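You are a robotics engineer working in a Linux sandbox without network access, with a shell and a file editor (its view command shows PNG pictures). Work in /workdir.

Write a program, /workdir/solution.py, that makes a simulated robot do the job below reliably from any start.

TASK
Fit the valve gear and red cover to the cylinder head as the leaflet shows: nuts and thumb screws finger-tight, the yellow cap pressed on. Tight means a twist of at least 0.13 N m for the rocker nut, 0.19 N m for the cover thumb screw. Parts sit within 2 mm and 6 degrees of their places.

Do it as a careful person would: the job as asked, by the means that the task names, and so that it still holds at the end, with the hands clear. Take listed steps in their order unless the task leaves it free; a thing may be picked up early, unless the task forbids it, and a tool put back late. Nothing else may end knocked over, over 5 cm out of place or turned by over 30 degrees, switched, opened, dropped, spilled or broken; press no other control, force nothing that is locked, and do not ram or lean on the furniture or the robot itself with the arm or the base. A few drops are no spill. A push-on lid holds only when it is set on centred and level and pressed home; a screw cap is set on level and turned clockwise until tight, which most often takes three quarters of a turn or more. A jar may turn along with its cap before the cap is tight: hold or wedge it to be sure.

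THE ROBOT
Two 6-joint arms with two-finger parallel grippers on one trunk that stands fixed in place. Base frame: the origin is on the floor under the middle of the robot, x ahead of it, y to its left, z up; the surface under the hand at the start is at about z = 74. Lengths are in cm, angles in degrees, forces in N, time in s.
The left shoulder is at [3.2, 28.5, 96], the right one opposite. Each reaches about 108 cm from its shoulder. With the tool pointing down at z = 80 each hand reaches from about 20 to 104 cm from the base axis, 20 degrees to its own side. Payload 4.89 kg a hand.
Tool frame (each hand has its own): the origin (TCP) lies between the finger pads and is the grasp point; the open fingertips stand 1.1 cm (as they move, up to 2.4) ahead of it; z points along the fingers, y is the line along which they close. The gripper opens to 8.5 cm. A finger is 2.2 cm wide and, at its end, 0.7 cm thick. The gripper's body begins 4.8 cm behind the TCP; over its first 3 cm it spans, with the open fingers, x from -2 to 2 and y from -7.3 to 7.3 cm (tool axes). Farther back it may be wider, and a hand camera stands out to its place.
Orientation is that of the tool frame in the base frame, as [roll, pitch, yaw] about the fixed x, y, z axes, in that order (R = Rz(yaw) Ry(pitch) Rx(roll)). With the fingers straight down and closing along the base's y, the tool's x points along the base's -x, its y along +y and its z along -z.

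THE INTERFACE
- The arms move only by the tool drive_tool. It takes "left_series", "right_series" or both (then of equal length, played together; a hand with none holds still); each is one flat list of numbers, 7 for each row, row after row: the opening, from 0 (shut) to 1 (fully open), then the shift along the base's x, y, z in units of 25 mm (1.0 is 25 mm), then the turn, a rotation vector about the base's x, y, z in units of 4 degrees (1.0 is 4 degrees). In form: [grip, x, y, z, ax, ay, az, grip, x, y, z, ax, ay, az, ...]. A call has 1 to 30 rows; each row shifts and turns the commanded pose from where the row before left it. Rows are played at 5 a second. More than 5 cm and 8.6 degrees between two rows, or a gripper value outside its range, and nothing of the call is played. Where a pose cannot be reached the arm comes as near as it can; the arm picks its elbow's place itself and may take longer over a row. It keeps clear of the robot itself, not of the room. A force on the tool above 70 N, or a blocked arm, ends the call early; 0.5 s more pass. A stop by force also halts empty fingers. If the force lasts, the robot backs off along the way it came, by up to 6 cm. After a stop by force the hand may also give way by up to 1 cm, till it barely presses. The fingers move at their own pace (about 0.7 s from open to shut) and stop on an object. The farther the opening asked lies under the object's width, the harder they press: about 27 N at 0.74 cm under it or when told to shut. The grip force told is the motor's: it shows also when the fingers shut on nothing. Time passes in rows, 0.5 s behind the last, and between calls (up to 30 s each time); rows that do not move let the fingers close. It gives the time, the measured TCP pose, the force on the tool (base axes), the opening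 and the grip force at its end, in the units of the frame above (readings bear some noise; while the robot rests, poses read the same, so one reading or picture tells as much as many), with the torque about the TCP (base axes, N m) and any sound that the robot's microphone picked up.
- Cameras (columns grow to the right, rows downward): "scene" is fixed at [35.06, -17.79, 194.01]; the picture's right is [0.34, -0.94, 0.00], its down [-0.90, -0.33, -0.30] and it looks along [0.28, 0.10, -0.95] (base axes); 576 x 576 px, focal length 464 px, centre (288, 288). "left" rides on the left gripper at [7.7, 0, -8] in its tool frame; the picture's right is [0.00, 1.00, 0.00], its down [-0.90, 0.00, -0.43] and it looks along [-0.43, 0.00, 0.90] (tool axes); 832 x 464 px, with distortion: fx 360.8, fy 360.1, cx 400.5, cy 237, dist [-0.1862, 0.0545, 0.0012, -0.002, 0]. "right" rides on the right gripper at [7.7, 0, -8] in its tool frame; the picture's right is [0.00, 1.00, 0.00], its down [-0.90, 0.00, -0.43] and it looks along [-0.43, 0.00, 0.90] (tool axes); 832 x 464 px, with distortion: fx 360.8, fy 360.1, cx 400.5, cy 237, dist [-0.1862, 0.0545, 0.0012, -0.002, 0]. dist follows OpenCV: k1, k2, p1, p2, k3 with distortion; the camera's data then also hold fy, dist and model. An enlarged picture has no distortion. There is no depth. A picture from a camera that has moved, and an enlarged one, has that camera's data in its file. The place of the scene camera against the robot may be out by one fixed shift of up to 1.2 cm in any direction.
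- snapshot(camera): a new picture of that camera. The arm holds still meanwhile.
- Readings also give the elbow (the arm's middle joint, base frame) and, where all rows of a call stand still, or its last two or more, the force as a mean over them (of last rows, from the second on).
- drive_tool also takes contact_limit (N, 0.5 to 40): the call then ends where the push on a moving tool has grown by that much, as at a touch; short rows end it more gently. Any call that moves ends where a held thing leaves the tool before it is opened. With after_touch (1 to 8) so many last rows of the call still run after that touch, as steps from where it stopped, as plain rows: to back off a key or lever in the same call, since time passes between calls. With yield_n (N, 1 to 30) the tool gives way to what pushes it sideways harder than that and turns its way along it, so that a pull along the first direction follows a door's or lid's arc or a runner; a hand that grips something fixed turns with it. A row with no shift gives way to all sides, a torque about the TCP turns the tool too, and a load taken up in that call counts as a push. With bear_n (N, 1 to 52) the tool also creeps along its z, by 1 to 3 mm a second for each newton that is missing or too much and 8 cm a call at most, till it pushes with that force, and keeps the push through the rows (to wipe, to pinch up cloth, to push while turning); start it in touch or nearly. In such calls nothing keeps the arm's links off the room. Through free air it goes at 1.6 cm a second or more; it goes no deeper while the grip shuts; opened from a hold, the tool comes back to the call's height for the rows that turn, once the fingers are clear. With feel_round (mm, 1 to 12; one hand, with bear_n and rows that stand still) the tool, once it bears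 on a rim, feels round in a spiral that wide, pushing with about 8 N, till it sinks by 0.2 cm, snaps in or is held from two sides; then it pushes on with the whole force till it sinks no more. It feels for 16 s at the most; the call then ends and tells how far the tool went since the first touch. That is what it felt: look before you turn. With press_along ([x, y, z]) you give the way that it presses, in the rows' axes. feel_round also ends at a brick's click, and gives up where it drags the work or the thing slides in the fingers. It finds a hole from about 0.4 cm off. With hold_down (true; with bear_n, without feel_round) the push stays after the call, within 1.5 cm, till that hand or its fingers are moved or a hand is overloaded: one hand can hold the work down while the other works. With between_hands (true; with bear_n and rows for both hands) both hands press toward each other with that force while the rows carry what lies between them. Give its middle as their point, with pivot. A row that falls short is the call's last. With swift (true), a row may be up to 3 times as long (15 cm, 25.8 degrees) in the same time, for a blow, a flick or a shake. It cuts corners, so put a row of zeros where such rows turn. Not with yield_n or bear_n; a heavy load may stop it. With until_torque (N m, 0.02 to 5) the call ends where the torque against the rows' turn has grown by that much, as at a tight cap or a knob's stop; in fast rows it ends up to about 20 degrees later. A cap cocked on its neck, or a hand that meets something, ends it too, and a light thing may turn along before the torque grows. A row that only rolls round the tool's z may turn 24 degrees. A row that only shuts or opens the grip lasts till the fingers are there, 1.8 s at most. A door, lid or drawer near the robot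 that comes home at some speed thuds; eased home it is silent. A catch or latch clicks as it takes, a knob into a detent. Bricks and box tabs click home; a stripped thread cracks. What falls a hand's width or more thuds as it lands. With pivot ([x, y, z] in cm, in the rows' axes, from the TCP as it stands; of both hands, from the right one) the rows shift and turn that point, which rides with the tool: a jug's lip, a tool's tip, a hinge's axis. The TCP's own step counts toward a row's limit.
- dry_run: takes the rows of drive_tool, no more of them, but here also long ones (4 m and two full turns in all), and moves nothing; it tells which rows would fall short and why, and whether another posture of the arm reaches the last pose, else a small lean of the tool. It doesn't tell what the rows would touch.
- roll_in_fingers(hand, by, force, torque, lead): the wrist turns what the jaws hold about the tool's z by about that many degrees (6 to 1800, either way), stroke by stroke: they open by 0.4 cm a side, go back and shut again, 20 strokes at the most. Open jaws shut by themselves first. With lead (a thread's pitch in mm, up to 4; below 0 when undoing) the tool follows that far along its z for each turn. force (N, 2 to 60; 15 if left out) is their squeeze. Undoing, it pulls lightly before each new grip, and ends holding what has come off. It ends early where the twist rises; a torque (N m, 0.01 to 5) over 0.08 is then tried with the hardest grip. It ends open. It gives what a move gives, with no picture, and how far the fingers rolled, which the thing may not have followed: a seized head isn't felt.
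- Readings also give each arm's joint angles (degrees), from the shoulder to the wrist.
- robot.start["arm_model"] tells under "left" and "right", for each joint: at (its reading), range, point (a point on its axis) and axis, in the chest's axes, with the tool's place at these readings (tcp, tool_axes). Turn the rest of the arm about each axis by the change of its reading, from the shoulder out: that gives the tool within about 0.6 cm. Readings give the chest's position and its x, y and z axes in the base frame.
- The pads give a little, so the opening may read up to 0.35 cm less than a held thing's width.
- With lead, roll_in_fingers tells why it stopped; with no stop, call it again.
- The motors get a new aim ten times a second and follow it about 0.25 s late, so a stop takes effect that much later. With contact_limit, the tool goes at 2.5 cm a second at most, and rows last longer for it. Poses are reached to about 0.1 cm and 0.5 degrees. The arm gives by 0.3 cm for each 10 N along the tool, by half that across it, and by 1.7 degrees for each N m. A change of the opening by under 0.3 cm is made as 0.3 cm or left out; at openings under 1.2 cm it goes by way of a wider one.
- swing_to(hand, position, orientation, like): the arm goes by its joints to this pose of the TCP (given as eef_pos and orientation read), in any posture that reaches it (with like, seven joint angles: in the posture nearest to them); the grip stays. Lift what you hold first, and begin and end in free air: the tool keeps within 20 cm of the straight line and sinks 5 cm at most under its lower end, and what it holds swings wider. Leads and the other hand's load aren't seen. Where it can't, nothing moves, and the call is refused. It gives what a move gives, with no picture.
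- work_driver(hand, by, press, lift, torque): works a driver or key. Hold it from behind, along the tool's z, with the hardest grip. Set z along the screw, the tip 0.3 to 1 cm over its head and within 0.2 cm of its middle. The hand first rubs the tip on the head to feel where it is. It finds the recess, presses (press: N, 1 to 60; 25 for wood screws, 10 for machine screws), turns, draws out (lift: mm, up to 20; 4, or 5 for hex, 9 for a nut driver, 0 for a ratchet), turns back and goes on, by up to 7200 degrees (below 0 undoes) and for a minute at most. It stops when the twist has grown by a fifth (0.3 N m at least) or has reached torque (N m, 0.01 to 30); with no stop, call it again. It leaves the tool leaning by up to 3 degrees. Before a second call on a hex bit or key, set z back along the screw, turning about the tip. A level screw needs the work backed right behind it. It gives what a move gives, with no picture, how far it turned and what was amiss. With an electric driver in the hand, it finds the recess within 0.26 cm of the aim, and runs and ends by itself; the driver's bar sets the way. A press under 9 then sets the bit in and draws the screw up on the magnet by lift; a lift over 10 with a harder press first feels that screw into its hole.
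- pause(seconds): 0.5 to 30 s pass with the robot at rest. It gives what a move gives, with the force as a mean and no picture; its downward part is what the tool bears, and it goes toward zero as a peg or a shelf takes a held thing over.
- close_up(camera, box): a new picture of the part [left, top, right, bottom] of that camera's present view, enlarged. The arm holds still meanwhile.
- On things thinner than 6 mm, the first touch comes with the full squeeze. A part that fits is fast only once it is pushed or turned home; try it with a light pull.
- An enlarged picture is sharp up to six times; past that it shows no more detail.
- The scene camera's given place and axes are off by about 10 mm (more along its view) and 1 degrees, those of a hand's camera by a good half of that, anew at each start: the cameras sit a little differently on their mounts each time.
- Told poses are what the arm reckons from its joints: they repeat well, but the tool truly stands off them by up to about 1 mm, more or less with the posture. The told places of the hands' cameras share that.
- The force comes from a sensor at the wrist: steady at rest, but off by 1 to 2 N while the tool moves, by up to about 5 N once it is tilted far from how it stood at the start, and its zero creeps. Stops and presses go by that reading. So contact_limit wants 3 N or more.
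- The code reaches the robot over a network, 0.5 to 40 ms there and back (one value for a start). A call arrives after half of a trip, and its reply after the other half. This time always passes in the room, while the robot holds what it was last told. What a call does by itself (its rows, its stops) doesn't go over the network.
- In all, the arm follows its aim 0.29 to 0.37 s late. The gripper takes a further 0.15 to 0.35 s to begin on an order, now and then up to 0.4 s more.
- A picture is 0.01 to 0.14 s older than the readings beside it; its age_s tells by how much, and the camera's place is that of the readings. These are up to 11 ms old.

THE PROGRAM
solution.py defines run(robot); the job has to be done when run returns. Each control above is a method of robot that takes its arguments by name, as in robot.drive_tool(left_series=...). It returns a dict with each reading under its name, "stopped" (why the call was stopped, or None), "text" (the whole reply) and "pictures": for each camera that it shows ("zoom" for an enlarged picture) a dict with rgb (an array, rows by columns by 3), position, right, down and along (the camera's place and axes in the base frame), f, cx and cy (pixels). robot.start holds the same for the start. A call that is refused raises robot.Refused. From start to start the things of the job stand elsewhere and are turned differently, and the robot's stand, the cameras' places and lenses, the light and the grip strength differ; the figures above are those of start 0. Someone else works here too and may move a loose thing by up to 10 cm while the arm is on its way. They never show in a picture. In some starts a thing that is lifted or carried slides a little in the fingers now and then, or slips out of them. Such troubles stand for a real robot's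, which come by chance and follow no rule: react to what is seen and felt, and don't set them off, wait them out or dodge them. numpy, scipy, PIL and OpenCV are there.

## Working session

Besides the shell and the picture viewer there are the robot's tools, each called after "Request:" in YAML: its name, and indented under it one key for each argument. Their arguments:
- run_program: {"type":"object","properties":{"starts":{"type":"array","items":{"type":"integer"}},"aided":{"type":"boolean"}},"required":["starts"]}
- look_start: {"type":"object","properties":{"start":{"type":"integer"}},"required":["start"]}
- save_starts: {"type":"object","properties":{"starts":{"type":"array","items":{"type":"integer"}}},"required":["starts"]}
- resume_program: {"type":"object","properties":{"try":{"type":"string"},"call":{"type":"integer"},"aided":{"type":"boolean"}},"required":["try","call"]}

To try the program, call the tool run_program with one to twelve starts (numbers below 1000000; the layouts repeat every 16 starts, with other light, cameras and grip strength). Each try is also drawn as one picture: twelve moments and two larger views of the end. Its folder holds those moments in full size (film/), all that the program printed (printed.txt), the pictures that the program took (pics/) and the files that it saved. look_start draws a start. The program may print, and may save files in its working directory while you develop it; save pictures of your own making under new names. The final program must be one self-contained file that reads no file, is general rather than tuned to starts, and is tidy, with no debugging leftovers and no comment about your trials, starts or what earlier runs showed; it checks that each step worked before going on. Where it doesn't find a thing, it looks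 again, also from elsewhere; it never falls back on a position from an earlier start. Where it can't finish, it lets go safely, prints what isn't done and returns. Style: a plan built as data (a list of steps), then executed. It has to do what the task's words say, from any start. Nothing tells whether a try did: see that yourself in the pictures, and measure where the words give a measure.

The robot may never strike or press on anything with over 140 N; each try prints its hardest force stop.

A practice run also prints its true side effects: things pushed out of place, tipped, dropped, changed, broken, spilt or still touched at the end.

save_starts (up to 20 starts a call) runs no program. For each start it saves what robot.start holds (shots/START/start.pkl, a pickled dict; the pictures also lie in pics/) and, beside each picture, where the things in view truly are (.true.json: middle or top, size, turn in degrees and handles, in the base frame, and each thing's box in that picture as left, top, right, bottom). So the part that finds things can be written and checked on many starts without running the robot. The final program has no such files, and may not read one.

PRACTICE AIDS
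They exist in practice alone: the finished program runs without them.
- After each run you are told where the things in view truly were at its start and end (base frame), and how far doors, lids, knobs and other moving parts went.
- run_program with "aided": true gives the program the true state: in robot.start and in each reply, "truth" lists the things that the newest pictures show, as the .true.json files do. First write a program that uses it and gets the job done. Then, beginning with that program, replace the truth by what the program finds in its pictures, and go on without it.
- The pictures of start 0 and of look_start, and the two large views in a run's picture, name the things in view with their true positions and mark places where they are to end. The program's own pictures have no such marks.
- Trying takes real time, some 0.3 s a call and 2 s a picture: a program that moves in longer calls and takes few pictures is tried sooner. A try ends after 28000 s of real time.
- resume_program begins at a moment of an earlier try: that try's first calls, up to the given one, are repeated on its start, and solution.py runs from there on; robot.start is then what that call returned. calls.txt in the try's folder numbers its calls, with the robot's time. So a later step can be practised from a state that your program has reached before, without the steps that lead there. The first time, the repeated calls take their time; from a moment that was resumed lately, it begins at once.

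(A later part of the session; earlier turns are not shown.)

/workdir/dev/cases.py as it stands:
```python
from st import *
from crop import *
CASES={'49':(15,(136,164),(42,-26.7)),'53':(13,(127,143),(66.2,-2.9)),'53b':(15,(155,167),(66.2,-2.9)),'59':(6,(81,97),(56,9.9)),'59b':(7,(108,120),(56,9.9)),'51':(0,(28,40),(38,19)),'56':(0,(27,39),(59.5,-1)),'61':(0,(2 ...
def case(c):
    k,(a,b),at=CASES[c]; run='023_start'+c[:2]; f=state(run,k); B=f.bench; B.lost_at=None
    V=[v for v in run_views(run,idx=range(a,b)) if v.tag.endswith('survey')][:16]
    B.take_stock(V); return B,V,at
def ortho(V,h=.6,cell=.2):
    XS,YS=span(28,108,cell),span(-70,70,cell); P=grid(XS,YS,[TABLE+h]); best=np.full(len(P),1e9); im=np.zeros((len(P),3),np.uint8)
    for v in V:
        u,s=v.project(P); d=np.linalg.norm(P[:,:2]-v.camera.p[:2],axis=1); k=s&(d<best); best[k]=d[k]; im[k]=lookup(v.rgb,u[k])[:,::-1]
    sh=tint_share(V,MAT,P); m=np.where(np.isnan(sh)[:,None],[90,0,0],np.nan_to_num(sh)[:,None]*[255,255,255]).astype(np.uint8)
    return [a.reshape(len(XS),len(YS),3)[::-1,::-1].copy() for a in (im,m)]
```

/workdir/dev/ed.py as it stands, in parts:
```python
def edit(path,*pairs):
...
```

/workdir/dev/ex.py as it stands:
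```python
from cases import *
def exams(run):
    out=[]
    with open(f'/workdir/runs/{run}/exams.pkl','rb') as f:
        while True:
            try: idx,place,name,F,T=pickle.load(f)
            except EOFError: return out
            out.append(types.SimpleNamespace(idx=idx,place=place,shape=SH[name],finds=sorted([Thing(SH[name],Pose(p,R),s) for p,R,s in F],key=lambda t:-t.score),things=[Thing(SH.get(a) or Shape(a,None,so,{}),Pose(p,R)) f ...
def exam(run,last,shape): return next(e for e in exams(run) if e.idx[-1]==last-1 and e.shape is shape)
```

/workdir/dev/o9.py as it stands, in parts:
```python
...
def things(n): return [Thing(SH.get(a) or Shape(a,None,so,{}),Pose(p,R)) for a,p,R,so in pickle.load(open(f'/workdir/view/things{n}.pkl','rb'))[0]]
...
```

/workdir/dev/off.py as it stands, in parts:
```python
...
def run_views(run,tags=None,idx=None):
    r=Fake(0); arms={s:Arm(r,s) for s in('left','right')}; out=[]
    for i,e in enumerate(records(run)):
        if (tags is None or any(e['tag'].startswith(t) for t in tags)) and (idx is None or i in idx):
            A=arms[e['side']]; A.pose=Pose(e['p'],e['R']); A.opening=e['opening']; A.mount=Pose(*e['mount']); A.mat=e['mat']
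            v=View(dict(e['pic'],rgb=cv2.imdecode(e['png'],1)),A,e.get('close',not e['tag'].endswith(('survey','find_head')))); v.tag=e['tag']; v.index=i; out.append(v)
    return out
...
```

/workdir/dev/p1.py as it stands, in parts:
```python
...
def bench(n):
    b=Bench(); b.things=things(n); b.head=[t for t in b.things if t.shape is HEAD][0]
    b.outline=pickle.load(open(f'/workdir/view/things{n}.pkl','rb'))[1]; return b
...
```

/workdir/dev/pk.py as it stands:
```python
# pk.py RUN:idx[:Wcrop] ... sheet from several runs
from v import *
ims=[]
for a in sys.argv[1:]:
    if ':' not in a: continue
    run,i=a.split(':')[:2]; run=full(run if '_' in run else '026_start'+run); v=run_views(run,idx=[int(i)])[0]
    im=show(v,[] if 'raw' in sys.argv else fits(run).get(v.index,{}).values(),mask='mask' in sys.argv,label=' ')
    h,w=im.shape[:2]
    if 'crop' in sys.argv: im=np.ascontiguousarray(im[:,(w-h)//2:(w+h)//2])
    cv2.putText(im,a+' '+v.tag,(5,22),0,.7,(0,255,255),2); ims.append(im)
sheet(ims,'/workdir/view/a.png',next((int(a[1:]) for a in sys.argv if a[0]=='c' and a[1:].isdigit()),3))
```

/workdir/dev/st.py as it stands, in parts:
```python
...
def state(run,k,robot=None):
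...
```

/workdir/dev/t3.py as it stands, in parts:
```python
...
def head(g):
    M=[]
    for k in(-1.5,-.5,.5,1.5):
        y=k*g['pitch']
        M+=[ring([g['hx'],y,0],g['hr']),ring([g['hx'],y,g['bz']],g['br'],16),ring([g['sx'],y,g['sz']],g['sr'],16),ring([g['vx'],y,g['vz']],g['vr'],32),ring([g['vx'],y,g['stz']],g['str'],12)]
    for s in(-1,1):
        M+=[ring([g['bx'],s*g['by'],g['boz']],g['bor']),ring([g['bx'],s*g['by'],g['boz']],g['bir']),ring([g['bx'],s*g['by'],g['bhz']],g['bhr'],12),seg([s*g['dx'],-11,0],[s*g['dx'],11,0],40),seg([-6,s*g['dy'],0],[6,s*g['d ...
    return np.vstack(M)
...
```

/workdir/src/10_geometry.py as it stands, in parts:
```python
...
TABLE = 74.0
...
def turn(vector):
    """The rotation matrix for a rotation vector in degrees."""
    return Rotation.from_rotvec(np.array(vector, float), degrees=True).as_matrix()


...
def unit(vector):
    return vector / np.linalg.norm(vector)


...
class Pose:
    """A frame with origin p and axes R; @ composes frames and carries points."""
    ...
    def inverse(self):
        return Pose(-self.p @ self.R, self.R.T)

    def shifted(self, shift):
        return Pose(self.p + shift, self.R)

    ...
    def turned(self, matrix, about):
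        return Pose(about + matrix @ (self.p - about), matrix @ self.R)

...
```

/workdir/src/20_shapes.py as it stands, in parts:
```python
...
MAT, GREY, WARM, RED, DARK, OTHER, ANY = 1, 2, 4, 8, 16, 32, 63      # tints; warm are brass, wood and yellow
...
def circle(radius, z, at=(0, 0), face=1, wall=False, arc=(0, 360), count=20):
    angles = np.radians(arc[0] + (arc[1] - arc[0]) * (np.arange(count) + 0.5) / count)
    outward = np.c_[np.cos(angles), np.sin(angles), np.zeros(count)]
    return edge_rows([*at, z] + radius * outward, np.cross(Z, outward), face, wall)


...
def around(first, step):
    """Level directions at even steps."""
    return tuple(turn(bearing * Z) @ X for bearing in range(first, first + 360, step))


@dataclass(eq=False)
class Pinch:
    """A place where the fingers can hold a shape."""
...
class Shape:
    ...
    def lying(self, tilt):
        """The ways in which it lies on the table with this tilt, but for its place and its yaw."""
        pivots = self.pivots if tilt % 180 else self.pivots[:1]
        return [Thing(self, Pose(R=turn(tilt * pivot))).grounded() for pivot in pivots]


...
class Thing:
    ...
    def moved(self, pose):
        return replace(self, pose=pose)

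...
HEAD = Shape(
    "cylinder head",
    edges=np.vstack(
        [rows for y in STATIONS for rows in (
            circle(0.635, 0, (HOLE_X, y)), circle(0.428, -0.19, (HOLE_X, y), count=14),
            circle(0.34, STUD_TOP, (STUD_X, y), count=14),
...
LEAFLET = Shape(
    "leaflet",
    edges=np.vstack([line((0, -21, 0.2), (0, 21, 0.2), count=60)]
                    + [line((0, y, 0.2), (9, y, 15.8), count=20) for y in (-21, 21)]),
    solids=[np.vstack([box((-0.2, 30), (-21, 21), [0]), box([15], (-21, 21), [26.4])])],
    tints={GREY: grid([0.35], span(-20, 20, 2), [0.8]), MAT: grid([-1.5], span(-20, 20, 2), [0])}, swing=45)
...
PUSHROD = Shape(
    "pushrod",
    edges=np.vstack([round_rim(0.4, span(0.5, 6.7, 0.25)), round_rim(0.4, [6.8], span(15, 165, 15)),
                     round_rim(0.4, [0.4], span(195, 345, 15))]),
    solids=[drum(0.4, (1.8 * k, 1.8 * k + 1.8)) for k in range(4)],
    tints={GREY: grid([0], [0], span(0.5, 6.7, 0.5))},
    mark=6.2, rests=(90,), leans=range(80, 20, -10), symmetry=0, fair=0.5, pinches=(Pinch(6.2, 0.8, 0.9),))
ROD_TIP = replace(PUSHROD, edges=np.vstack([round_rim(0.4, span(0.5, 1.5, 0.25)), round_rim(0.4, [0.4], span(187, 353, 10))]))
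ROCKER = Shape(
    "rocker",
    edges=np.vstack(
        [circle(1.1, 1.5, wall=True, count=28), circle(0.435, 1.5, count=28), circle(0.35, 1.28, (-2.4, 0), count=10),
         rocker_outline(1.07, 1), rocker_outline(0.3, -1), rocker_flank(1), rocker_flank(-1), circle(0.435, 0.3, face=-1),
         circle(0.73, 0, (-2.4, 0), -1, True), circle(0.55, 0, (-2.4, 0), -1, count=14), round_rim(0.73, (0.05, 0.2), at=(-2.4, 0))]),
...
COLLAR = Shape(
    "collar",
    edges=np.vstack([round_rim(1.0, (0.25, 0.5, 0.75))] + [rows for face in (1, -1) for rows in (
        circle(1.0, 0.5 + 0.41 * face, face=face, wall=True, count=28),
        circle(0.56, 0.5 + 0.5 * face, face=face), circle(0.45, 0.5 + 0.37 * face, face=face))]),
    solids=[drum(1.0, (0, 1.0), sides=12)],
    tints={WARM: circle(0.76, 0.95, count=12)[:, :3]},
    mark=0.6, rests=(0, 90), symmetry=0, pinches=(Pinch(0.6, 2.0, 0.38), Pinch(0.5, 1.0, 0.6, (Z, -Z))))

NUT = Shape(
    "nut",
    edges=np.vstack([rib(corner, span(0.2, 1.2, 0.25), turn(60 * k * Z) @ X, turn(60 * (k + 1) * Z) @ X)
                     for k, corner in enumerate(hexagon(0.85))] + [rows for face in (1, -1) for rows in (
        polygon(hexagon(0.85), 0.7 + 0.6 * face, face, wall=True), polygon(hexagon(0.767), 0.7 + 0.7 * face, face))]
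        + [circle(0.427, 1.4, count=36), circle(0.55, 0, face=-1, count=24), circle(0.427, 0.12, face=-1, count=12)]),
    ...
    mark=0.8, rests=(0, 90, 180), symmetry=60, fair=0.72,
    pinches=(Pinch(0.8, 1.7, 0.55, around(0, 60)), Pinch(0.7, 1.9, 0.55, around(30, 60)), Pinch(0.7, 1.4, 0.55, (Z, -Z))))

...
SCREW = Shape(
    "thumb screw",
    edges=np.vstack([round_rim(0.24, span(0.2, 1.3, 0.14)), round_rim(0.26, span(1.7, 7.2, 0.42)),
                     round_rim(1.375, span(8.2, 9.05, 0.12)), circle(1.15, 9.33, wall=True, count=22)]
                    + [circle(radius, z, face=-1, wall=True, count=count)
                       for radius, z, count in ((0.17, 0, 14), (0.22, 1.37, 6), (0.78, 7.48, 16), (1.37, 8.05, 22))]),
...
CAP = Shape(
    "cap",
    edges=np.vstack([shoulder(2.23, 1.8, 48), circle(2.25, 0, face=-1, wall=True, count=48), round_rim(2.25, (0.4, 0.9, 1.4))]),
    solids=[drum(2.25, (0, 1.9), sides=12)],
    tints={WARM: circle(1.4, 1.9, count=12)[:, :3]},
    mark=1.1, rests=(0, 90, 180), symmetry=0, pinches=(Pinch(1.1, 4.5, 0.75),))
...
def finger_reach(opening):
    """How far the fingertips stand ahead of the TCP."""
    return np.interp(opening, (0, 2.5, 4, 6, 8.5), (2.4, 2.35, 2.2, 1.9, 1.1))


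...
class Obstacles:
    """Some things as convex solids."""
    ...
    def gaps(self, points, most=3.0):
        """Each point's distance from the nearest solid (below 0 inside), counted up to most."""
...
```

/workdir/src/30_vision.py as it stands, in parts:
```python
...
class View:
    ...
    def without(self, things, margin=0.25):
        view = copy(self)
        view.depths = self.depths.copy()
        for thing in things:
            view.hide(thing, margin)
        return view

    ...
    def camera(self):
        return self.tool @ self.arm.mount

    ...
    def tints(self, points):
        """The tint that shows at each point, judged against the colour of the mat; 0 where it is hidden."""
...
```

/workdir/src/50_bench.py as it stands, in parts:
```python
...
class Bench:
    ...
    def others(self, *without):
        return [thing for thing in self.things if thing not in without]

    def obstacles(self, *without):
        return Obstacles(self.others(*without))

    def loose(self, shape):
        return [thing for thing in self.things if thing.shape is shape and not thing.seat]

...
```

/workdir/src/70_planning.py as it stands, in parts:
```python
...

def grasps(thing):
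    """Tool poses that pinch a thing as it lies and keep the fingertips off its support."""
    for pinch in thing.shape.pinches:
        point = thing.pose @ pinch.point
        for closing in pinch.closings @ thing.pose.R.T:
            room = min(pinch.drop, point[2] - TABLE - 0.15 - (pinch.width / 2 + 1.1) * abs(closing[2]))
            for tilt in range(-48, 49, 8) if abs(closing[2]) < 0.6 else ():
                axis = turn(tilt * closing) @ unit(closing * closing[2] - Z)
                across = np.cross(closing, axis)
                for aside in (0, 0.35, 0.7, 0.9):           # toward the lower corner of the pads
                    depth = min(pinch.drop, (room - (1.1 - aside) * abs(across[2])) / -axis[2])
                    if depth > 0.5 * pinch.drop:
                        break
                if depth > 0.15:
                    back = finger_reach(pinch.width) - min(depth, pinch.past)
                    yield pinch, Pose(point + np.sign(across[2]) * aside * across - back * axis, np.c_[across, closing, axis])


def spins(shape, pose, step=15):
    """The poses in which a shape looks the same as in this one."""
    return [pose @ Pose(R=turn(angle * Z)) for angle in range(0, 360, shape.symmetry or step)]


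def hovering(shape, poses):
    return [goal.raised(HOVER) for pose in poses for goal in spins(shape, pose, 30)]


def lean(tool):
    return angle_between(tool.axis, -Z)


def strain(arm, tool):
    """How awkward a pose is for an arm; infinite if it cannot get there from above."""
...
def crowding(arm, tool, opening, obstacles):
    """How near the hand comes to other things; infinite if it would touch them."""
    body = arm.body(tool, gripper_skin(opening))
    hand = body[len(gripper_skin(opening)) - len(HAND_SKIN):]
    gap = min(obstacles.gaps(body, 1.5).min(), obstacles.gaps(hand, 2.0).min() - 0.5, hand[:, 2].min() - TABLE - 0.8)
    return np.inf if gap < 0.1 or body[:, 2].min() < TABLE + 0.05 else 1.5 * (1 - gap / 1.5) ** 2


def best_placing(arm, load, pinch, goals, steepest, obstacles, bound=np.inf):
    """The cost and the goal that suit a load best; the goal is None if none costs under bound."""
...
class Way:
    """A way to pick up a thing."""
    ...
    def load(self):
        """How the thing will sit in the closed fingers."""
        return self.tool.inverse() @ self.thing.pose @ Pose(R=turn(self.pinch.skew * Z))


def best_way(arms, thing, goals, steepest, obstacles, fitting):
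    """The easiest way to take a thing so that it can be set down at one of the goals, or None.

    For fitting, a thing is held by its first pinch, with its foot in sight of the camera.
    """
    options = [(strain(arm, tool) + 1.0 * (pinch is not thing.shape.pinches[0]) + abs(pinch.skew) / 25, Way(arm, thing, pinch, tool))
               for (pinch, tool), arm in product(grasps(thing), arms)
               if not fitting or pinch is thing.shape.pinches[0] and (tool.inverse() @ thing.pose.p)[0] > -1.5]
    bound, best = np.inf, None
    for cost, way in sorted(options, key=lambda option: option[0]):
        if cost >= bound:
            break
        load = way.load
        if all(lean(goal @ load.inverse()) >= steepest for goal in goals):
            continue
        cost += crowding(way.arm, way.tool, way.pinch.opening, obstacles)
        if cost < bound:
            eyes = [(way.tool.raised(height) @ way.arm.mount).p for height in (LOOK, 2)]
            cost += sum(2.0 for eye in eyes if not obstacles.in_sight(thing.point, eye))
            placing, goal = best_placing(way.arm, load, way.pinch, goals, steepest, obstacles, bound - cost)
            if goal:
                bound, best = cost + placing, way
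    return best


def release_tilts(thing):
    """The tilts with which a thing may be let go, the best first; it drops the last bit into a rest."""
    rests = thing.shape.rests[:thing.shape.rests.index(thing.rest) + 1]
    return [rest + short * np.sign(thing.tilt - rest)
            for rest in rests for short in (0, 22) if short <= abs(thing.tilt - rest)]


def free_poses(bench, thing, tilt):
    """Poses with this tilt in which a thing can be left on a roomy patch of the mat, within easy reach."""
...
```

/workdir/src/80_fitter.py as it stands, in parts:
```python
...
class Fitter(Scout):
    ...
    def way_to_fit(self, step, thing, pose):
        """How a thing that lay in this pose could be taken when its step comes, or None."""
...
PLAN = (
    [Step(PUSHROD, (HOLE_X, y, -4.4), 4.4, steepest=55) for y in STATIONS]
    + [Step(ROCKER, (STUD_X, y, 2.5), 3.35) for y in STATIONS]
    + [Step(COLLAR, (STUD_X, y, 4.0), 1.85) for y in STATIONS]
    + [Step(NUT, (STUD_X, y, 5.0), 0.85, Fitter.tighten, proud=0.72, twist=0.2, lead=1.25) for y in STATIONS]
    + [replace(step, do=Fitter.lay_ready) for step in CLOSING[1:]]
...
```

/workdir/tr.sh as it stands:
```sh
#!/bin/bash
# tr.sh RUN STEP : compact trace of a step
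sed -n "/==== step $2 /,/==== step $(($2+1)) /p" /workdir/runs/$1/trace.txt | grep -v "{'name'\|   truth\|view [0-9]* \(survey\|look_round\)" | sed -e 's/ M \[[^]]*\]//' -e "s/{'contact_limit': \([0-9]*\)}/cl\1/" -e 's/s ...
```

```bash
cd /workdir/dev; export OMP_NUM_THREADS=1 OPENBLAS_NUM_THREADS=1
cat > cramp.py <<'E'
from ex import *
def bench_at(run,k,last,shape):
    f=state(run,k); e=exam(run,last,shape); B=f.bench
    t=e.finds[0]
    B.things=[x for x in B.things if x.seat or x.shape in (HEAD,LEAFLET)]+[x for x in e.things if x.shape not in(HEAD,LEAFLET) and min(np.linalg.norm(x.point-y.point) for y in B.things if y.seat or y.shape is HEAD)>.5]+[t]
    return f,t
CASES=[('026_start65',3,186,PUSHROD),('026_start78',15,243,NUT),('026_start79',11,259,COLLAR)]
if __name__=='__main__':
  for run,k,last,shape in CASES:
    f,t=bench_at(run,k,last,shape); H=f.bench.head.pose
    print(run,shape.name,'in head frame',H.inverse()@t.point,H.inverse()@t.pose.p,'axis',t.pose.axis,'yaw',t.pose.yaw,'corners',(H.inverse()@t.corners).min(0),(H.inverse()@t.corners).max(0))
    print('   near',[(o.shape.name,round(Obstacles([o]).gaps(t.skin,9).min(),1)) for o in f.bench.others(t) if Obstacles([o]).gaps(t.skin,9).min()<9])
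E
python cramp.py; python pk.py 65:183 65:184 65:185 78:240 78:241 78:242 79:256 79:257 79:258 raw c3
```

```text
026_start65 pushrod in head frame [ 3.16 17.39 -5.27] [-3.01 16.82 -5.27] axis [ 1.    0.09 -0.  ] yaw 5.316301870330219 corners [-3.05 16.42 -5.67] [ 4.19 17.88 -4.87]
   near [('cylinder head', np.float64(1.1)), ('pushrod block', np.float64(6.0)), ('thumb screw', np.float64(7.5))]
026_start78 nut in head frame [ 7.75 -9.78 -5.01] [ 7.75 -9.78 -5.81] axis [-0.  0.  1.] yaw -6.230105720977764 corners [  6.85 -10.76  -5.81] [ 8.65 -8.8  -4.41]
   near [('cylinder head', np.float64(0.3)), ('rocker', np.float64(6.9)), ('rocker', np.float64(6.9)), ('collar', np.float64(8.4)), ('collar', np.float64(8.7)), ('cap', np.float64(7.9))]
026_start79 collar in head frame [ -7.92 -11.05  -4.77] [ -7.48 -10.64  -4.77] axis [-0.73 -0.69  0.  ] yaw -136.75113041166756 corners [ -8.89 -12.05  -5.77] [-6.79 -9.91 -3.77]
   near [('cylinder head', np.float64(0.3)), ('pushrod', np.float64(5.0)), ('pushrod', np.float64(8.6)), ('rocker', np.float64(6.3)), ('rocker', np.float64(8.3)), ('collar', np.float64(7.8)), ('cover', np.float64(8.8)), ('cap', np.float64(8.6)), ('nut', np.float64(7.6))]
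```

View /workdir/view/a.png

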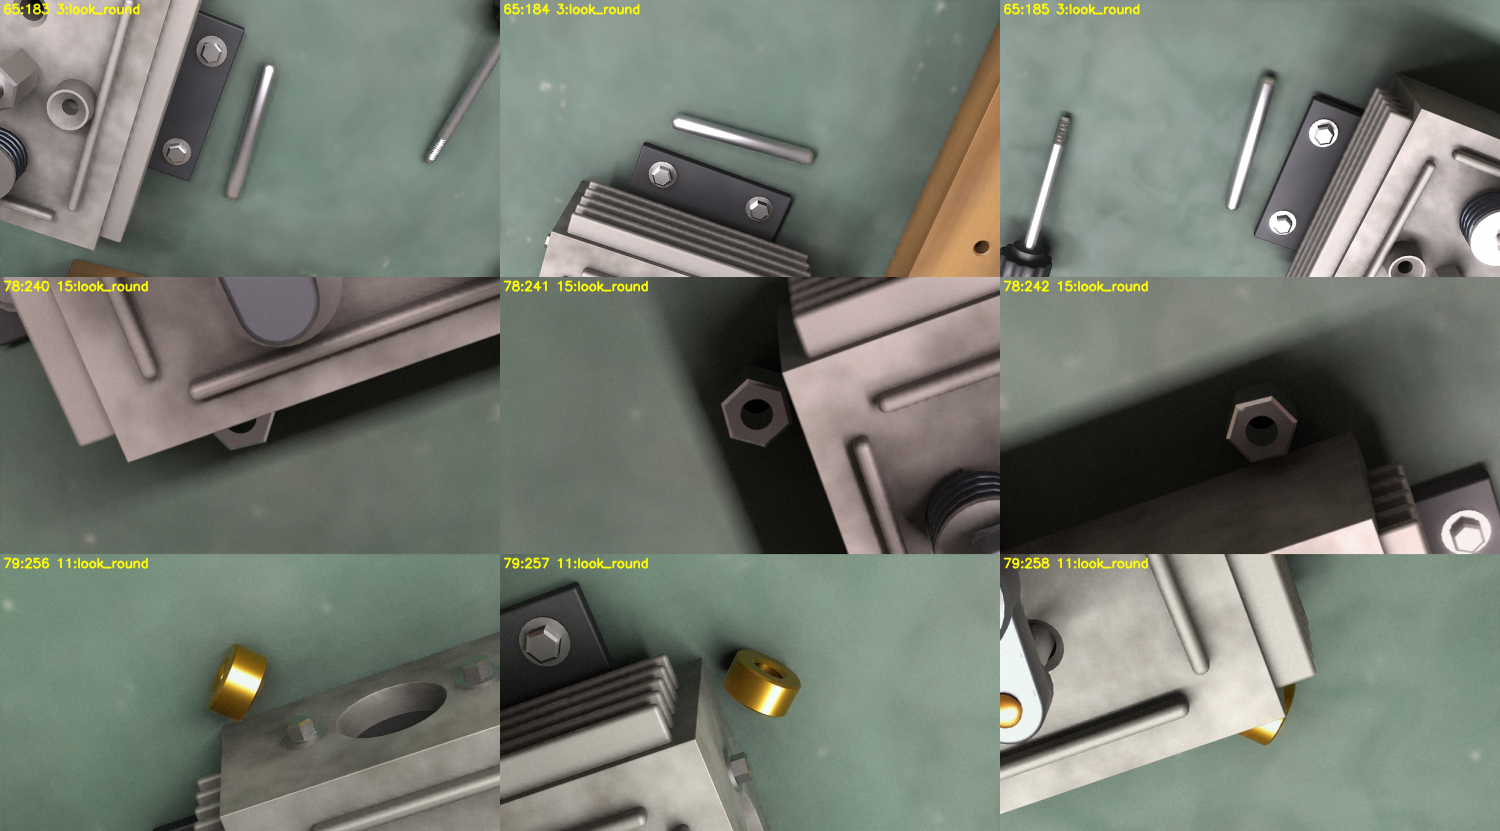

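```bash
cd /workdir/dev; export OMP_NUM_THREADS=1 OPENBLAS_NUM_THREADS=1
python - <<'E'
from ed import edit
edit('src/20_shapes.py',
("""    mark=6.2, rests=(90,), leans=range(80, 20, -10), symmetry=0, fair=0.5, pinches=(Pinch(6.2, 0.8, 0.9),))""",
"""    mark=6.2, rests=(90,), leans=range(80, 20, -10), symmetry=0, fair=0.72,
    pinches=(*(Pinch(height, 0.8, 0.9) for height in (6.2, 3.6, 1.0)), Pinch(3.6, 7.2, 0.5, (Z, -Z))))"""),
("""    mark=0.6, rests=(0, 90), symmetry=0, pinches=(Pinch(0.6, 2.0, 0.38), Pinch(0.5, 1.0, 0.6, (Z, -Z))))""",
"""    mark=0.6, rests=(0, 90), symmetry=0,
    pinches=(Pinch(0.6, 2.0, 0.38), Pinch(0.5, 1.0, 0.6, (Z, -Z)), Pinch(0.5, 2.15, 0.6, ASLANT)))"""),
("""    pinches=(Pinch(0.8, 1.7, 0.55, around(0, 60)), Pinch(0.7, 1.9, 0.55, around(30, 60)), Pinch(0.7, 1.4, 0.55, (Z, -Z))))""",
"""    pinches=(*(Pinch(0.8, 1.7, 0.55, around(skew, 60), skew=skew) for skew in (0, 15, -15)),
             Pinch(0.7, 1.9, 0.55, around(30, 60)), Pinch(0.7, 1.4, 0.55, (Z, -Z)), Pinch(0.7, 2.2, 0.55, ASLANT)))"""),
("""@dataclass(eq=False)
class Pinch:""","""ASLANT = tuple(unit(level + side * Z) for level in around(0, 30) for side in (-1, 1))


@dataclass(eq=False)
class Pinch:"""))
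edit('src/70_planning.py',
(("def grasps(thing):","def spins("),'''def grasps(thing, fitting):
    """Ways to pinch a thing as it lies that keep the fingertips off its support: pinch, tool pose and drawback.

    For fitting, a thing is held by its first pinch, as near to the middle of the pads as may be,
    with its foot in sight of the camera.
    """
    corners, pinches = thing.corners, thing.shape.pinches
    for pinch in pinches[:1] if fitting else pinches:
        point, drawback = thing.pose @ pinch.point, (pinch is not pinches[0]) + abs(pinch.skew) / 25
        for closing in pinch.closings @ thing.pose.R.T:
            room = min(pinch.drop, point[2] - corners[:, 2].min() - 0.15 - (pinch.width / 2 + 1.1) * abs(closing[2]))
            for tilt in range(-48, 49, 8) if abs(closing[2]) < 0.6 else ():
                axis = turn(tilt * closing) @ unit(closing * closing[2] - Z)
                across = np.cross(closing, axis)
                depths = {aside: min(pinch.drop, (room - (1.1 - aside) * abs(across[2])) / -axis[2])
                          for aside in (0, 0.35, 0.7, 0.9, -0.7)}       # toward the lower corner of the pads
                best = next((aside for aside in depths if depths[aside] > 0.5 * pinch.drop), 0.9)
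                for aside in [best] if fitting else {best, 0, 0.7, -0.7}:
                    back = finger_reach(pinch.width) - min(depths[aside], pinch.past)
                    tool = Pose(point + np.copysign(1, across[2]) * aside * across - back * axis, np.c_[across, closing, axis])
                    in_hand = (tool.inverse() @ corners).min(0)
                    if depths[aside] > 0.15 and in_hand[2] > -4.3 and not (fitting and (tool.inverse() @ thing.pose.p)[0] < -1.5):
                        yield pinch, tool, drawback + (aside != best)


'''),
(('''    """The easiest way to take a thing so that it can be set down at one of the goals, or None.
''',"    bound, best = np.inf, None"),'''    """The easiest way to take a thing so that it can be set down at one of the goals, or None."""
    options = [(strain(arm, tool) + drawback, Way(arm, thing, pinch, tool))
               for (pinch, tool, drawback), arm in product(grasps(thing, fitting), arms)]
'''))
E
cat > q.py <<'E'
from cramp import *
def try_way(f,step,t):
    t0=time.time()
    w=f.way_to_fit(step,t,t.pose)
    if w: return 'fit lean %.0f'%lean(w.tool)
    for tilt in release_tilts(t):
        poses=[p for p in free_poses(f.bench,t,tilt) if tilt!=t.shape.rests[0] or f.way_to_fit(step,t,p)]
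        if w:=best_way(f.arms,t,hovering(t.shape,poses),70,f.bench.obstacles(t),fitting=False):
            return 'to tilt %.0f pinch %.1f skew %d lean %.0f in hand %s %s %.1fs'%(tilt,w.pinch.width,w.pinch.skew,lean(w.tool),w.tool.inverse()@(t.pose@w.pinch.point),w.arm.side,time.time()-t0)
    return 'NONE %.1fs'%(time.time()-t0)
if __name__=='__main__':
  for run,k,last,shape in CASES:
    f,t=bench_at(run,k,last,shape); print(run,try_way(f,PLAN[k],t))
E
cp q.py tw.py; python q.py
```

```text
026_start65 to tilt 90 pinch 7.2 skew 0 lean 8 in hand [-0.9  -0.    1.29] left 3.3s
026_start78 to tilt 0 pinch 1.9 skew 0 lean 8 in hand [-0.7  -0.    2.06] right 8.6s
026_start79 to tilt 90 pinch 2.1 skew 0 lean 8 in hand [-0.7  0.   2. ] right 51.2s
```

```bash
cd /workdir/dev; export OMP_NUM_THREADS=1 OPENBLAS_NUM_THREADS=1
python - <<'E'
from ed import edit
edit('src/20_shapes.py',("Pinch(3.6, 7.2, 0.5, (Z, -Z))","Pinch(3.6, 7.2, 0.3, (Z, -Z))"))
edit('src/70_planning.py',
("""    corners, pinches = thing.corners, thing.shape.pinches
""","""    corners, pinches = thing.corners, thing.shape.pinches
    floor = max(TABLE, corners[:, 2].min())
"""),
("point[2] - corners[:, 2].min() - 0.15","point[2] - floor - 0.15"),
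(("    options = [(strain(arm, tool) + drawback","        cost += crowding(way.arm"),'''    ups, options = np.reshape([goal.R[2] for goal in goals], (-1, 3)), []
    for (pinch, tool, drawback), arm in product(grasps(thing, fitting), arms):
        way = Way(arm, thing, pinch, tool)
        if np.any(-ups @ way.load.R[2] > np.cos(np.radians(steepest))):
            options.append((strain(arm, tool) + drawback, way))
    bound, best = np.inf, None
    for cost, way in sorted(options, key=lambda option: option[0]):
        if cost >= bound:
            break
'''),
("best_placing(way.arm, load, way.pinch","best_placing(way.arm, way.load, way.pinch"))
E
sed -n '/^def best_way/,/^def release/p' ../src/70_planning.py; python tw.py
cat > mc.py <<'E'
from tw import *
import copy as cp
shape=SH[sys.argv[1].replace('_',' ')]; N=int(sys.argv[2]); rng=np.random.default_rng(int(sys.argv[3]) if len(sys.argv)>3 else 0)
K={PUSHROD:2,ROCKER:6,COLLAR:10,NUT:14,SCREW:20,CAP:21}[shape]; res=[]
for n in range(N):
    run=rng.choice(['026_start70','026_start77','026_start73'] if K<21 else ['026_start70','026_start77']); f=state(run,K); B=f.bench
    t=B.loose(shape)[0]; B.things.remove(t); O=B.obstacles(); H=Obstacles([B.head])
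    tilt=rng.choice(shape.rests) if shape is not CAP else 0
    while True:
        s=rng.choice(shape.lying(tilt)); s=s.moved(s.pose.turned(turn(rng.uniform(0,360)*Z),s.middle))
        p=B.head.pose@np.array([rng.uniform(-14,14),rng.uniform(-21,21),0]); s=s.moved(s.pose.shifted((p-s.middle)*(1,1,0)))
        g=H.gaps(s.corners).min()
        if 0<g<1.5 and O.gaps(s.corners).min()>0 and Obstacles([s]).gaps(np.vstack([o.corners for o in B.things])).min()>0: break
    B.things.append(s); r=try_way(f,PLAN[K],s); res.append(not r.startswith('NONE'))
    if not res[-1] or 'v' in sys.argv: print(run[-2:],'tilt',tilt,(B.head.pose.inverse()@s.middle).round(1),'yaw %.0f gap %.1f'%(s.pose.yaw-B.head.pose.yaw,g),[(o.shape.name,round(Obstacles([o]).gaps(s.skin,9).min(),1)) for o in B.others(s,B.head) if not o.seat and Obstacles([o]).gaps(s.skin,9).min()<4],r,flush=True)
print(shape.name,sum(res),'/',N)
E
(timeout 500 python mc.py nut 24 > /tmp/a.txt 2>&1; timeout 200 python mc.py rocker 12 >> /tmp/a.txt 2>&1) & (timeout 280 python mc.py pushrod 20 > /tmp/b.txt 2>&1; timeout 250 python mc.py collar 16 >> /tmp/b.txt 2>&1); wait; cat /tmp/a.txt /tmp/b.txt
```

```text
def best_way(arms, thing, goals, steepest, obstacles, fitting):
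    """The easiest way to take a thing so that it can be set down at one of the goals, or None."""
    ups, options = np.reshape([goal.R[2] for goal in goals], (-1, 3)), []
    for (pinch, tool, drawback), arm in product(grasps(thing, fitting), arms):
        way = Way(arm, thing, pinch, tool)
        if np.any(-ups @ way.load.R[2] > np.cos(np.radians(steepest))):
            options.append((strain(arm, tool) + drawback, way))
    bound, best = np.inf, None
    for cost, way in sorted(options, key=lambda option: option[0]):
        if cost >= bound:
            break
        cost += crowding(way.arm, way.tool, way.pinch.opening, obstacles)
        if cost < bound:
            eyes = [(way.tool.raised(height) @ way.arm.mount).p for height in (LOOK, 2)]
            cost += sum(2.0 for eye in eyes if not obstacles.in_sight(thing.point, eye))
            placing, goal = best_placing(way.arm, way.load, way.pinch, goals, steepest, obstacles, bound - cost)
            if goal:
                bound, best = cost + placing, way
    return best


def release_tilts(thing):
026_start65 to tilt 90 pinch 7.2 skew 0 lean 8 in hand [-0.7  -0.    1.32] left 2.3s
026_start78 to tilt 0 pinch 1.9 skew 0 lean 8 in hand [-0.7  -0.    2.06] right 7.7s
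026_start79 to tilt 90 pinch 2.1 skew 0 lean 8 in hand [-0.7  0.   2. ] right 30.5s
73 tilt 180 [ 7.7 -8.  -5.1] yaw -8 gap 0.3 [('thumb screw', np.float64(0.3))] NONE 14.4s
73 tilt 0 [ 8.1 12.6 -5.1] yaw -105 gap 0.7 [('pushrod block', np.float64(1.4))] NONE 6.1s
73 tilt 180 [  2.5 -15.7  -5.1] yaw 158 gap 0.0 [] NONE 13.9s
70 tilt 90 [ 5.4 17.3 -4.9] yaw -87 gap 1.3 [('pushrod block', np.float64(0.9))] NONE 5.4s
nut 20 / 24
73 tilt 90 [-9.8 -2.1 -4.7] yaw 121 gap 0.6 [] NONE 2.2s
73 tilt 180 [10.9 13.5 -5.1] yaw 170 gap 1.2 [('pushrod block', np.float64(0.1)), ('collar', np.float64(1.3))] NONE 3.9s
rocker 10 / 12
70 tilt 90 [ 9.4 10.8 -5.4] yaw -115 gap 1.0 [('pushrod block', np.float64(0.3)), ('collar', np.float64(2.9))] NONE 4.5s
pushrod 19 / 20
73 tilt 90 [ 7.7 -8.  -4.8] yaw -8 gap 0.6 [] NONE 21.5s
77 tilt 90 [-8.6  1.1 -4.9] yaw -152 gap 0.8 [('collar', np.float64(1.2))] NONE 27.8s
73 tilt 0 [ 4.3 17.4 -5.3] yaw -143 gap 1.1 [('pushrod block', np.float64(1.0))] NONE 19.1s
73 tilt 0 [ 8.1 12.6 -5.3] yaw -105 gap 0.6 [('pushrod block', np.float64(1.3)), ('thumb screw', np.float64(3.7))] NONE 18.7s
```

```bash
cd /workdir/dev; export OMP_NUM_THREADS=1 OPENBLAS_NUM_THREADS=1
cat > q.py <<'E'
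from ex import *
PR={COLLAR:(WARM,circle(0.76,0.5,count=12)[:,:3]),CAP:(WARM,circle(1.4,1.0,count=12)[:,:3]),SCREW:(DARK,circle(0.6,8.7,count=8)[:,:3])}
for run in sorted(os.path.basename(os.path.dirname(p)) for p in glob.glob('/workdir/runs/02[2-6]*/exams.pkl')):
    try: E=[e for e in exams(run) if e.shape in PR and e.finds and e.finds[0].score>.52]
    except Exception as x: continue
    seen=set(); keep=[]
    for e in E:
        key=(e.shape.name,tuple((e.finds[0].point/2).round()),e.finds[0].score>.72)
        if key not in seen: seen.add(key); keep.append(e)
    if not keep: continue
    V={v.index:v for v in run_views(run,idx={i for e in keep for i in e.idx})}
    for e in keep:
        t=e.finds[0]; tint,pr=PR[e.shape]; sh=[]
        for i in e.idx:
            v=V[i].without([x for x in e.things if np.linalg.norm(x.point-t.point)>1],.1); v.close=False; s=v.tints(t.pose@pr); sh.append(((s&tint>0).sum(),(s>0).sum()))
        sh=np.array(sh); print(run[2:3]+run[9:],e.idx[-1]+1,e.shape.name,t.point.round(),'t%.0f %.2f'%(t.tilt,t.score),'share %.2f'%(sh[:,0].sum()/max(1,sh[:,1].sum())),' '.join('%d/%d'%tuple(x) for x in sh))
E
python q.py
```

```text
555 72 thumb screw [67. -9. 75.] t82 0.99 share 0.62 6/8 7/8 3/8 4/8
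555 116 thumb screw [73. -2. 75.] t82 1.07 share 0.44 3/8 1/8 5/8 5/8
555 147 thumb screw [ 66. -13.  75.] t82 0.92 share 0.66 6/8 7/8 2/8 6/8
562 68 thumb screw [51. 34. 75.] t82 1.10 share 0.53 4/8 5/8 4/8 4/8
562 449 collar [55. 16. 75.] t90 0.53 share 1.00 12/12 12/12 12/12 12/12
562 456 collar [57. -8. 81.] t75 0.53 share 0.38 11/12 3/12 4/12 0/12
562 460 collar [68.  3. 81.] t105 0.56 share 0.06 3/12 0/12 0/12 0/12
562 484 thumb screw [58. 32. 76.] t78 0.83 share 0.69 6/8 6/8 5/8 5/8
562 484 collar [65. 32. 75.] t90 0.56 share 0.18 0/7 1/7 0/7 4/7
562 488 collar [45. 33. 75.] t90 0.61 share 0.21 6/12 0/12 4/12 0/12
562 499 collar [45. -8. 75.] t18 0.86 share 1.00 12/12 12/12 12/12 12/12
562 503 collar [57. -7. 81.] t85 0.56 share 0.00 0/12 0/12 0/12 0/12
562 507 collar [68.  3. 81.] t99 0.63 share 0.00 0/12 0/12 0/12 0/12
665 43 thumb screw [45. 19. 75.] t82 1.09 share 0.59 5/8 5/8 4/8 5/8
667 44 thumb screw [37. 21. 75.] t94 1.10 share 0.34 4/8 2/8 2/8 3/8
669 44 thumb screw [ 67. -10.  75.] t82 1.25 share 0.59 6/8 5/8 2/8 6/8
670 41 thumb screw [93. 25. 75.] t82 1.14 share 0.69 5/8 6/8
670 182 thumb screw [93. 25. 75.] t82 1.12 share 0.75 5/8 7/8
672 43 thumb screw [61. -2. 82.] t27 1.13 share 1.00 8/8 8/8 8/8 8/8
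673 43 thumb screw [76.  1. 75.] t82 1.14 share 0.75 7/8 6/8 5/8 6/8
673 46 thumb screw [90. 34. 75.] t82 1.11 share 0.42 6/8 2/8 2/8
673 402 thumb screw [81. 21. 78.] t67 0.60 share 0.00 0/0 0/8 0/0 0/8
675 41 thumb screw [88. -3. 77.] t73 0.87 share 0.69 6/8 5/8
675 207 thumb screw [88. -3. 75.] t82 1.03 share 0.44 4/8 3/8
675 263 thumb screw [88. -3. 78.] t68 0.83 share 0.56 5/8 4/8
675 319 thumb screw [ 90. -36.  75.] t93 0.55 share 0.00 0/4 0/0
677 45 thumb screw [78. -6. 75.] t82 1.22 share 0.62 2/8 5/8 7/8 6/8
678 147 thumb screw [51. 35. 75.] t82 1.11 share 0.50 4/8 5/8 3/8
679 148 thumb screw [77. -6. 75.] t82 1.17 share 0.38 1/8 1/8 5/8 5/8
679 156 collar [ 48. -17.  75.] t90 0.63 share 1.00 1/1 0/0 0/0 0/0
679 168 collar [ 67. -15.  81.] t91 0.56 share 0.00 0/12 0/0 0/7 0/12
679 172 collar [57. -4. 81.] t87 0.57 share 0.02 0/12 0/12 1/12 0/10
679 196 collar [91. -1. 75.] t90 0.63 share 0.00 0/0 0/0
679 200 collar [ 54. -24.  75.] t90 0.75 share 1.00 12/12 12/12 12/12 0/0
679 297 collar [98. -0. 75.] t90 0.58 share 0.00 0/0 0/0
679 299 collar [91. -1. 75.] t90 0.79 share 0.00 0/0 0/0
679 351 collar [ 48. -15.  75.] t90 0.60 share 0.00 0/0 0/0 0/0 0/0
679 390 collar [87. -2. 75.] t90 0.73 share 0.00 0/0 0/0
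679 460 collar [91. -1. 75.] t90 0.56 share 0.00 0/0 0/0
679 462 collar [89. -2. 75.] t90 0.72 share 0.00 0/0 0/0
```

```bash
cd /workdir/dev; export OMP_NUM_THREADS=1 OPENBLAS_NUM_THREADS=1
../tr.sh 026_start74 19 | grep -v "^ *\(pushrod\|cover\|cap\|nut\|collar\|rocker\)" | head -120 | cut -c1-140 | grep -v "^[0-9]* [lr] [0-9]* .*w 8.5" | head -90; python v.py 026_start74 263-274 c4
```

```text
==== step 19 thumb screw call 979
980 l 1 [0. 0. 0.] -> [42.0,55.99,110.03] [179.5,0.1,179.8] F [-1.2,0.2,0.8] w 3.65 
981 r 6 [ 0. 0. 15.3] -> [71.95,-8.07,109.94] [-179.6,-0.2,-119.9] F [-0.5,0.7,-0.3] w 4.35 
982 r 19 [-30. -47.9 0.1] -> [42.06,-55.97,110.13] [-179.9,0.3,179.9] F [0.2,1.6,-0.5] w 4.35 
983 l 30 [ 50.7 -29.3 0. ] -> [92.72,26.56,110.0] [179.8,-39.7,-83.3] F [1.2,-0.9,1.6] w 3.65 
984 l 2 [0. 0. 0.] -> [92.71,26.59,110.02] [179.9,-39.7,-83.4] F [0.6,-0.8,1.4] w 3.65 
985 l 3 [0. 0.1 0. ] -> [92.64,26.7,110.02] [179.6,-40.4,-82.6] F [1.2,-1.3,1.3] w 3.65 
986 l 28 [ 0.1 -0.1 -25.3] cl10 -> [92.65,26.75,84.86] [179.6,-40.4,-82.6] F [0.4,-1.3,2.1] w 3.65 
 view 263 sight
 fit thumb screw [94.16 17.45 74.25] yaw 93.4 axis [-0.06 0.99 0.14] moved [-0.01 -0. 0. ] edges 0.52
988 l 6 [0. 0. 6.] -> [92.69,26.72,90.83] [179.6,-40.4,-82.6] F [1.3,-2.1,1.8] w 3.65 
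989 l 1 [0. 0. 0.] -> [92.7,26.73,90.82] [179.6,-40.4,-82.6] F [1.5,-2.2,1.9] w 3.65 
990 l 3 [0.9 0.4 0. ] -> [93.6,27.13,90.84] [179.5,-40.4,-86.4] F [1.0,-1.2,1.8] w 3.65 
991 l 9 [ 0. 0. -6.1] cl10 -> [93.59,27.13,84.76] [179.6,-40.4,-86.4] F [1.0,-0.4,2.0] w 3.65 
 view 264 sight
 fit thumb screw [94.25 17.11 74.25] yaw 99.3 axis [-0.16 0.98 0.14] moved [ 0.02 -0.02 0. ] edges 0.64
993 l 6 [0. 0. 6.] -> [93.59,27.12,90.78] [179.6,-40.4,-86.4] F [0.6,-1.6,1.4] w 3.65 
994 l 1 [0. 0. 0.] -> [93.59,27.12,90.76] [179.6,-40.4,-86.4] F [0.8,-1.7,1.3] w 3.65 
995 l 4 [-0.9 -0.4 0. ] -> [92.69,26.75,90.76] [179.9,-40.3,-80.5] F [0.9,-1.4,1.3] w 3.65 
996 l 9 [ 0. -0.1 -6. ] cl10 -> [92.64,26.69,84.75] [179.8,-40.3,-80.5] F [1.0,-1.4,2.0] w 3.65 
 view 265 sight
 fit thumb screw [94.17 17.38 74.25] yaw 93.3 axis [-0.06 0.99 0.14] moved [ 0. -0.05 0. ] edges 0.55
998 l 6 [0. 0. 6.] -> [92.7,26.64,90.69] [179.9,-40.3,-80.5] F [1.3,-1.5,1.4] w 3.65 
999 l 1 [0. 0. 0.] -> [92.7,26.64,90.68] [179.8,-40.3,-80.5] F [1.1,-1.7,1.1] w 3.65 
1000 l 4 [0.9 0.4 0. ] -> [93.6,27.02,90.72] [179.9,-40.3,-86.6] F [0.7,-1.4,1.6] w 3.65 
1001 l 8 [ 0. 0. -6.] cl10 -> [93.6,27.04,84.71] [179.9,-40.3,-86.6] F [0.5,-1.8,3.1] w 3.65 
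 view 266 sight
 fit thumb screw [94.19 17.43 74.25] yaw 92.8 axis [-0.05 0.99 0.14] moved [-0.04 -0.01 0. ] edges 0.53
1003 l 13 [ 0.1 0.1 -5.4] cl8 -> [93.7,27.1,79.28] [179.9,-40.3,-87.1] F [0.5,-1.6,2.0] w 3.65 
 view 267 sight
 fit thumb screw [94.2 17.43 74.25] yaw 92.9 axis [-0.05 0.99 0.14] moved [-0.12 -0. 0. ] edges 0.41
1005 l 9 [ 0. 0. -2.5] cl5 -> [93.69,27.11,76.79] [180.0,-40.3,-87.1] F [0.9,-1.6,2.4] w 3.65 
1006 l 1 [0. 0. 0.] -> [93.69,27.11,76.79] [180.0,-40.3,-87.1] F [1.1,-1.6,2.2] w 3.65 
 view 268 sight
 fit thumb screw [94.19 17.63 74.25] yaw 91.1 axis [-0.02 0.99 0.14] moved [ 0.03 -0.03 0. ] edges 0.36
1008 l 1 [0. 0. 0.] -> [93.69,27.11,76.79] [180.0,-40.3,-87.1] F [1.0,-1.4,2.3] w 2.64 
1009 l 3 [0. 0. 4.] -> [93.66,27.11,80.8] [180.0,-40.2,-87.1] F [1.2,-1.1,1.9] w 2.64 
1010 l 21 [ -9.74 -19.01 16. ] -> [83.93,8.13,96.86] [-141.5,-6.1,-151.4] F [0.6,-1.8,-0.1] w 2.64 
1011 l 4 [0. 0. 3.7] -> [83.93,8.15,100.5] [-141.5,-6.2,-151.4] F [0.7,-1.0,0.7] w 2.64 
1012 l 19 [-12.7 -24.9 0.1] -> [71.17,-16.7,100.61] [179.9,41.7,135.4] F [1.8,-1.1,0.4] w 2.64 
1013 l 3 [ 0. -0.1 -2. ] -> [71.23,-16.8,98.62] [179.9,41.7,135.4] F [1.4,-2.3,0.8] w 2.64 
 view 269 sight_load
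 fit thumb screw [ 72.17 -17.16 89.24] yaw -47.2 axis [ 0.02 -0.09 1. ] moved [-0.13 0.18 0.03] edges 0.42
 load [-0.69 -0.01 1.56] shift [-0.51 -0.01 -0.01] turn [-0.2 4. 3.6]
 view 270 sight_work
 fit cover [72.01 -8.08 79.76] yaw 0.0 axis [0. 0. 1.] moved [-0.01 -0.09 0. ] edges 0.78
1016 l 3 [-0.3 0.3 -0.5] -> [70.88,-16.45,98.21] [-175.9,45.4,138.5] F [0.3,-2.1,0.6] w 2.64 
1017 l 3 [ 0. -0.1 -0.1] -> [70.84,-16.58,98.06] [-176.0,45.4,138.4] F [1.1,-2.2,0.5] w 2.64 
1018 l 3 [0.1 0.1 0.1] -> [71.05,-16.47,98.16] [-175.9,45.4,138.5] F [0.7,-2.5,0.7] w 2.64 
 view 271 sight_load
 fit thumb screw [ 72.06 -17.55 88.88] yaw -46.9 axis [ 0.01 -0.01 1. ] moved [-0.04 0.05 0.02] edges 0.47
 load [-0.7 -0.03 1.55] shift [-0.02 -0.01 -0.01] turn [-0.1 0.4 0.1]
 view 272 sight_work
 fit cover [72.03 -8.08 79.76] yaw 0.1 axis [0. 0. 1.] moved [ 0.02 -0.01 0. ] edges 0.71
1021 l 3 [-0.1 0. 0. ] -> [70.89,-16.43,98.14] [-175.7,45.9,138.6] F [1.0,-2.7,0.2] w 2.64 
1022 l 3 [ 0. -0.1 0. ] -> [70.85,-16.56,98.16] [-175.7,45.9,138.6] F [1.1,-2.1,-0.2] w 2.64 
1023 l 3 [0.1 0. 0. ] -> [71.0,-16.59,98.14] [-175.7,45.9,138.6] F [0.8,-2.3,-0.5] w 2.64 
1024 l 30 [ 0. 0. -5.87] cl5 -> [71.0,-16.54,97.86] [-175.7,45.8,138.6] F [0.3,-1.9,0.3] w 2.64 TOUCH5
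1025 l 5 [0. 0. 0.] {'bear_n': 8,'press_along': [0.0,0.0,-1.0],'feel_round': 3} -> [71.05,-16.66,91.28] [-176.7,47.2,139.1] F [10.3,-5.3,7.6
1026 l 6 [0. 0. 0.9] -> [70.84,-16.66,91.78] [-176.5,46.9,139.4] F [5.0,-3.0,0.2] w 2.64 
1027 l 14 [ 0. 0. -2.8] cl5 -> [70.95,-16.61,91.37] [-176.9,47.3,139.3] F [3.1,-2.2,1.8] w 2.64 TOUCH4
1028 l 16 [0. 0. 6.8] -> [70.75,-16.62,98.24] [-176.5,46.6,139.1] F [1.2,-2.4,0.7] w 2.64 
1029 l 24 [-9.1 32.7 0. ] -> [61.71,16.14,98.27] [177.6,-35.4,-145.6] F [-0.7,-1.0,3.1] w 2.64 
1030 l 21 [ 0. 0. -18.3] cl10 -> [61.72,16.11,80.04] [177.6,-35.4,-145.7] F [0.6,0.4,3.4] w 2.64 
 view 273 sight_load
 fit thumb screw [53.87 11.48 77.47] yaw 30.6 axis [0.86 0.51 0.12] moved [ 0.02 -0. -0.04] edges 0.67
 load [-0.51 -0.03 1.54] shift [ 0.19 -0. -0.01] turn [ 0.1 1.5 -0.9]
1032 l 20 [ 0. 0. -4.] cl5 -> [61.71,16.12,77.12] [177.6,-35.6,-145.7] F [0.1,0.0,4.5] w 2.64 TOUCH17
1033 l 1 [0. 0. 0.] -> [61.71,16.12,77.12] [177.6,-35.6,-145.7] F [-0.1,0.2,3.3] w 3.51 
1034 l 6 [0. 0. 5.] -> [61.67,16.08,82.13] [177.6,-35.6,-145.7] F [0.1,0.4,2.7] w 3.51 
 stock 
 thumb screw [59.9 15.03 75.47] [0.84 0.52 0.14] 0.88 
 thumb screw [64.08 32.32 75.47] [-0. 0.99 0.14] 0.87
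1069 l 1 [0. 0. 0.] -> [42.03,56.02,110.06] [-179.8,-0.1,-179.9] F [-0.7,1.2,0.5] w 3.6 
1072 l 22 [ 18.8 -40.4 0. ] -> [60.85,15.55,110.09] [180.0,-39.9,-148.1] F [-0.2,0.7,3.1] w 3.6 
1073 l 28 [ 0. 0. -25.3] cl10 -> [60.8,15.6,84.88] [180.0,-39.9,-148.1] F [0.4,-0.6,4.3] w 3.6 
 view 286 sight
 fit thumb screw [52.53 10.69 74.25] yaw 30.8 axis [0.85 0.51 0.14] moved [-0.02 0. 0. ] edges 0.71
1075 l 14 [ 0.1 0.1 -5.6] cl8 -> [60.98,15.73,79.19] [180.0,-39.9,-149.0] F [-0.4,0.6,3.4] w 3.6 
 view 287 sight
 fit thumb screw [52.55 10.69 74.25] yaw 30.8 axis [0.85 0.51 0.14] moved [ 0.02 -0. 0. ] edges 0.72
1077 l 3 [-0.1 -0.1 0.1] -> [60.88,15.68,79.3] [180.0,-39.9,-149.0] F [-0.9,0.4,3.7] w 3.6 
1078 l 9 [ 0. 0. -2.5] cl5 -> [60.87,15.63,76.83] [-179.9,-39.9,-149.0] F [0.0,0.7,3.8] w 3.6 
1079 l 1 [0. 0. 0.] -> [60.87,15.63,76.84] [-179.9,-39.9,-149.0] F [0.2,0.8,3.9] w 3.6 
 view 288 sight
 fit thumb screw [52.62 10.59 74.25] yaw 31.5 axis [0.84 0.52 0.14] moved [ 0.01 -0.1 0. ] edges 0.68
1081 l 1 [0. 0. 0.] -> [60.87,15.63,76.84] [-179.9,-39.9,-149.0] F [0.5,0.8,3.9] w 2.64 
1082 l 3 [0. 0. 4.] -> [60.82,15.62,80.77] [-179.9,-39.9,-149.0] F [-0.4,0.2,2.7] w 0.0 stopped in row 3 (left hand): the held thing left th
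1083 l 6 [0. 0. 6.] -> [60.81,15.63,86.72] [-179.9,-39.9,-149.0] F [0.0,0.9,2.9] w 0.0 
```

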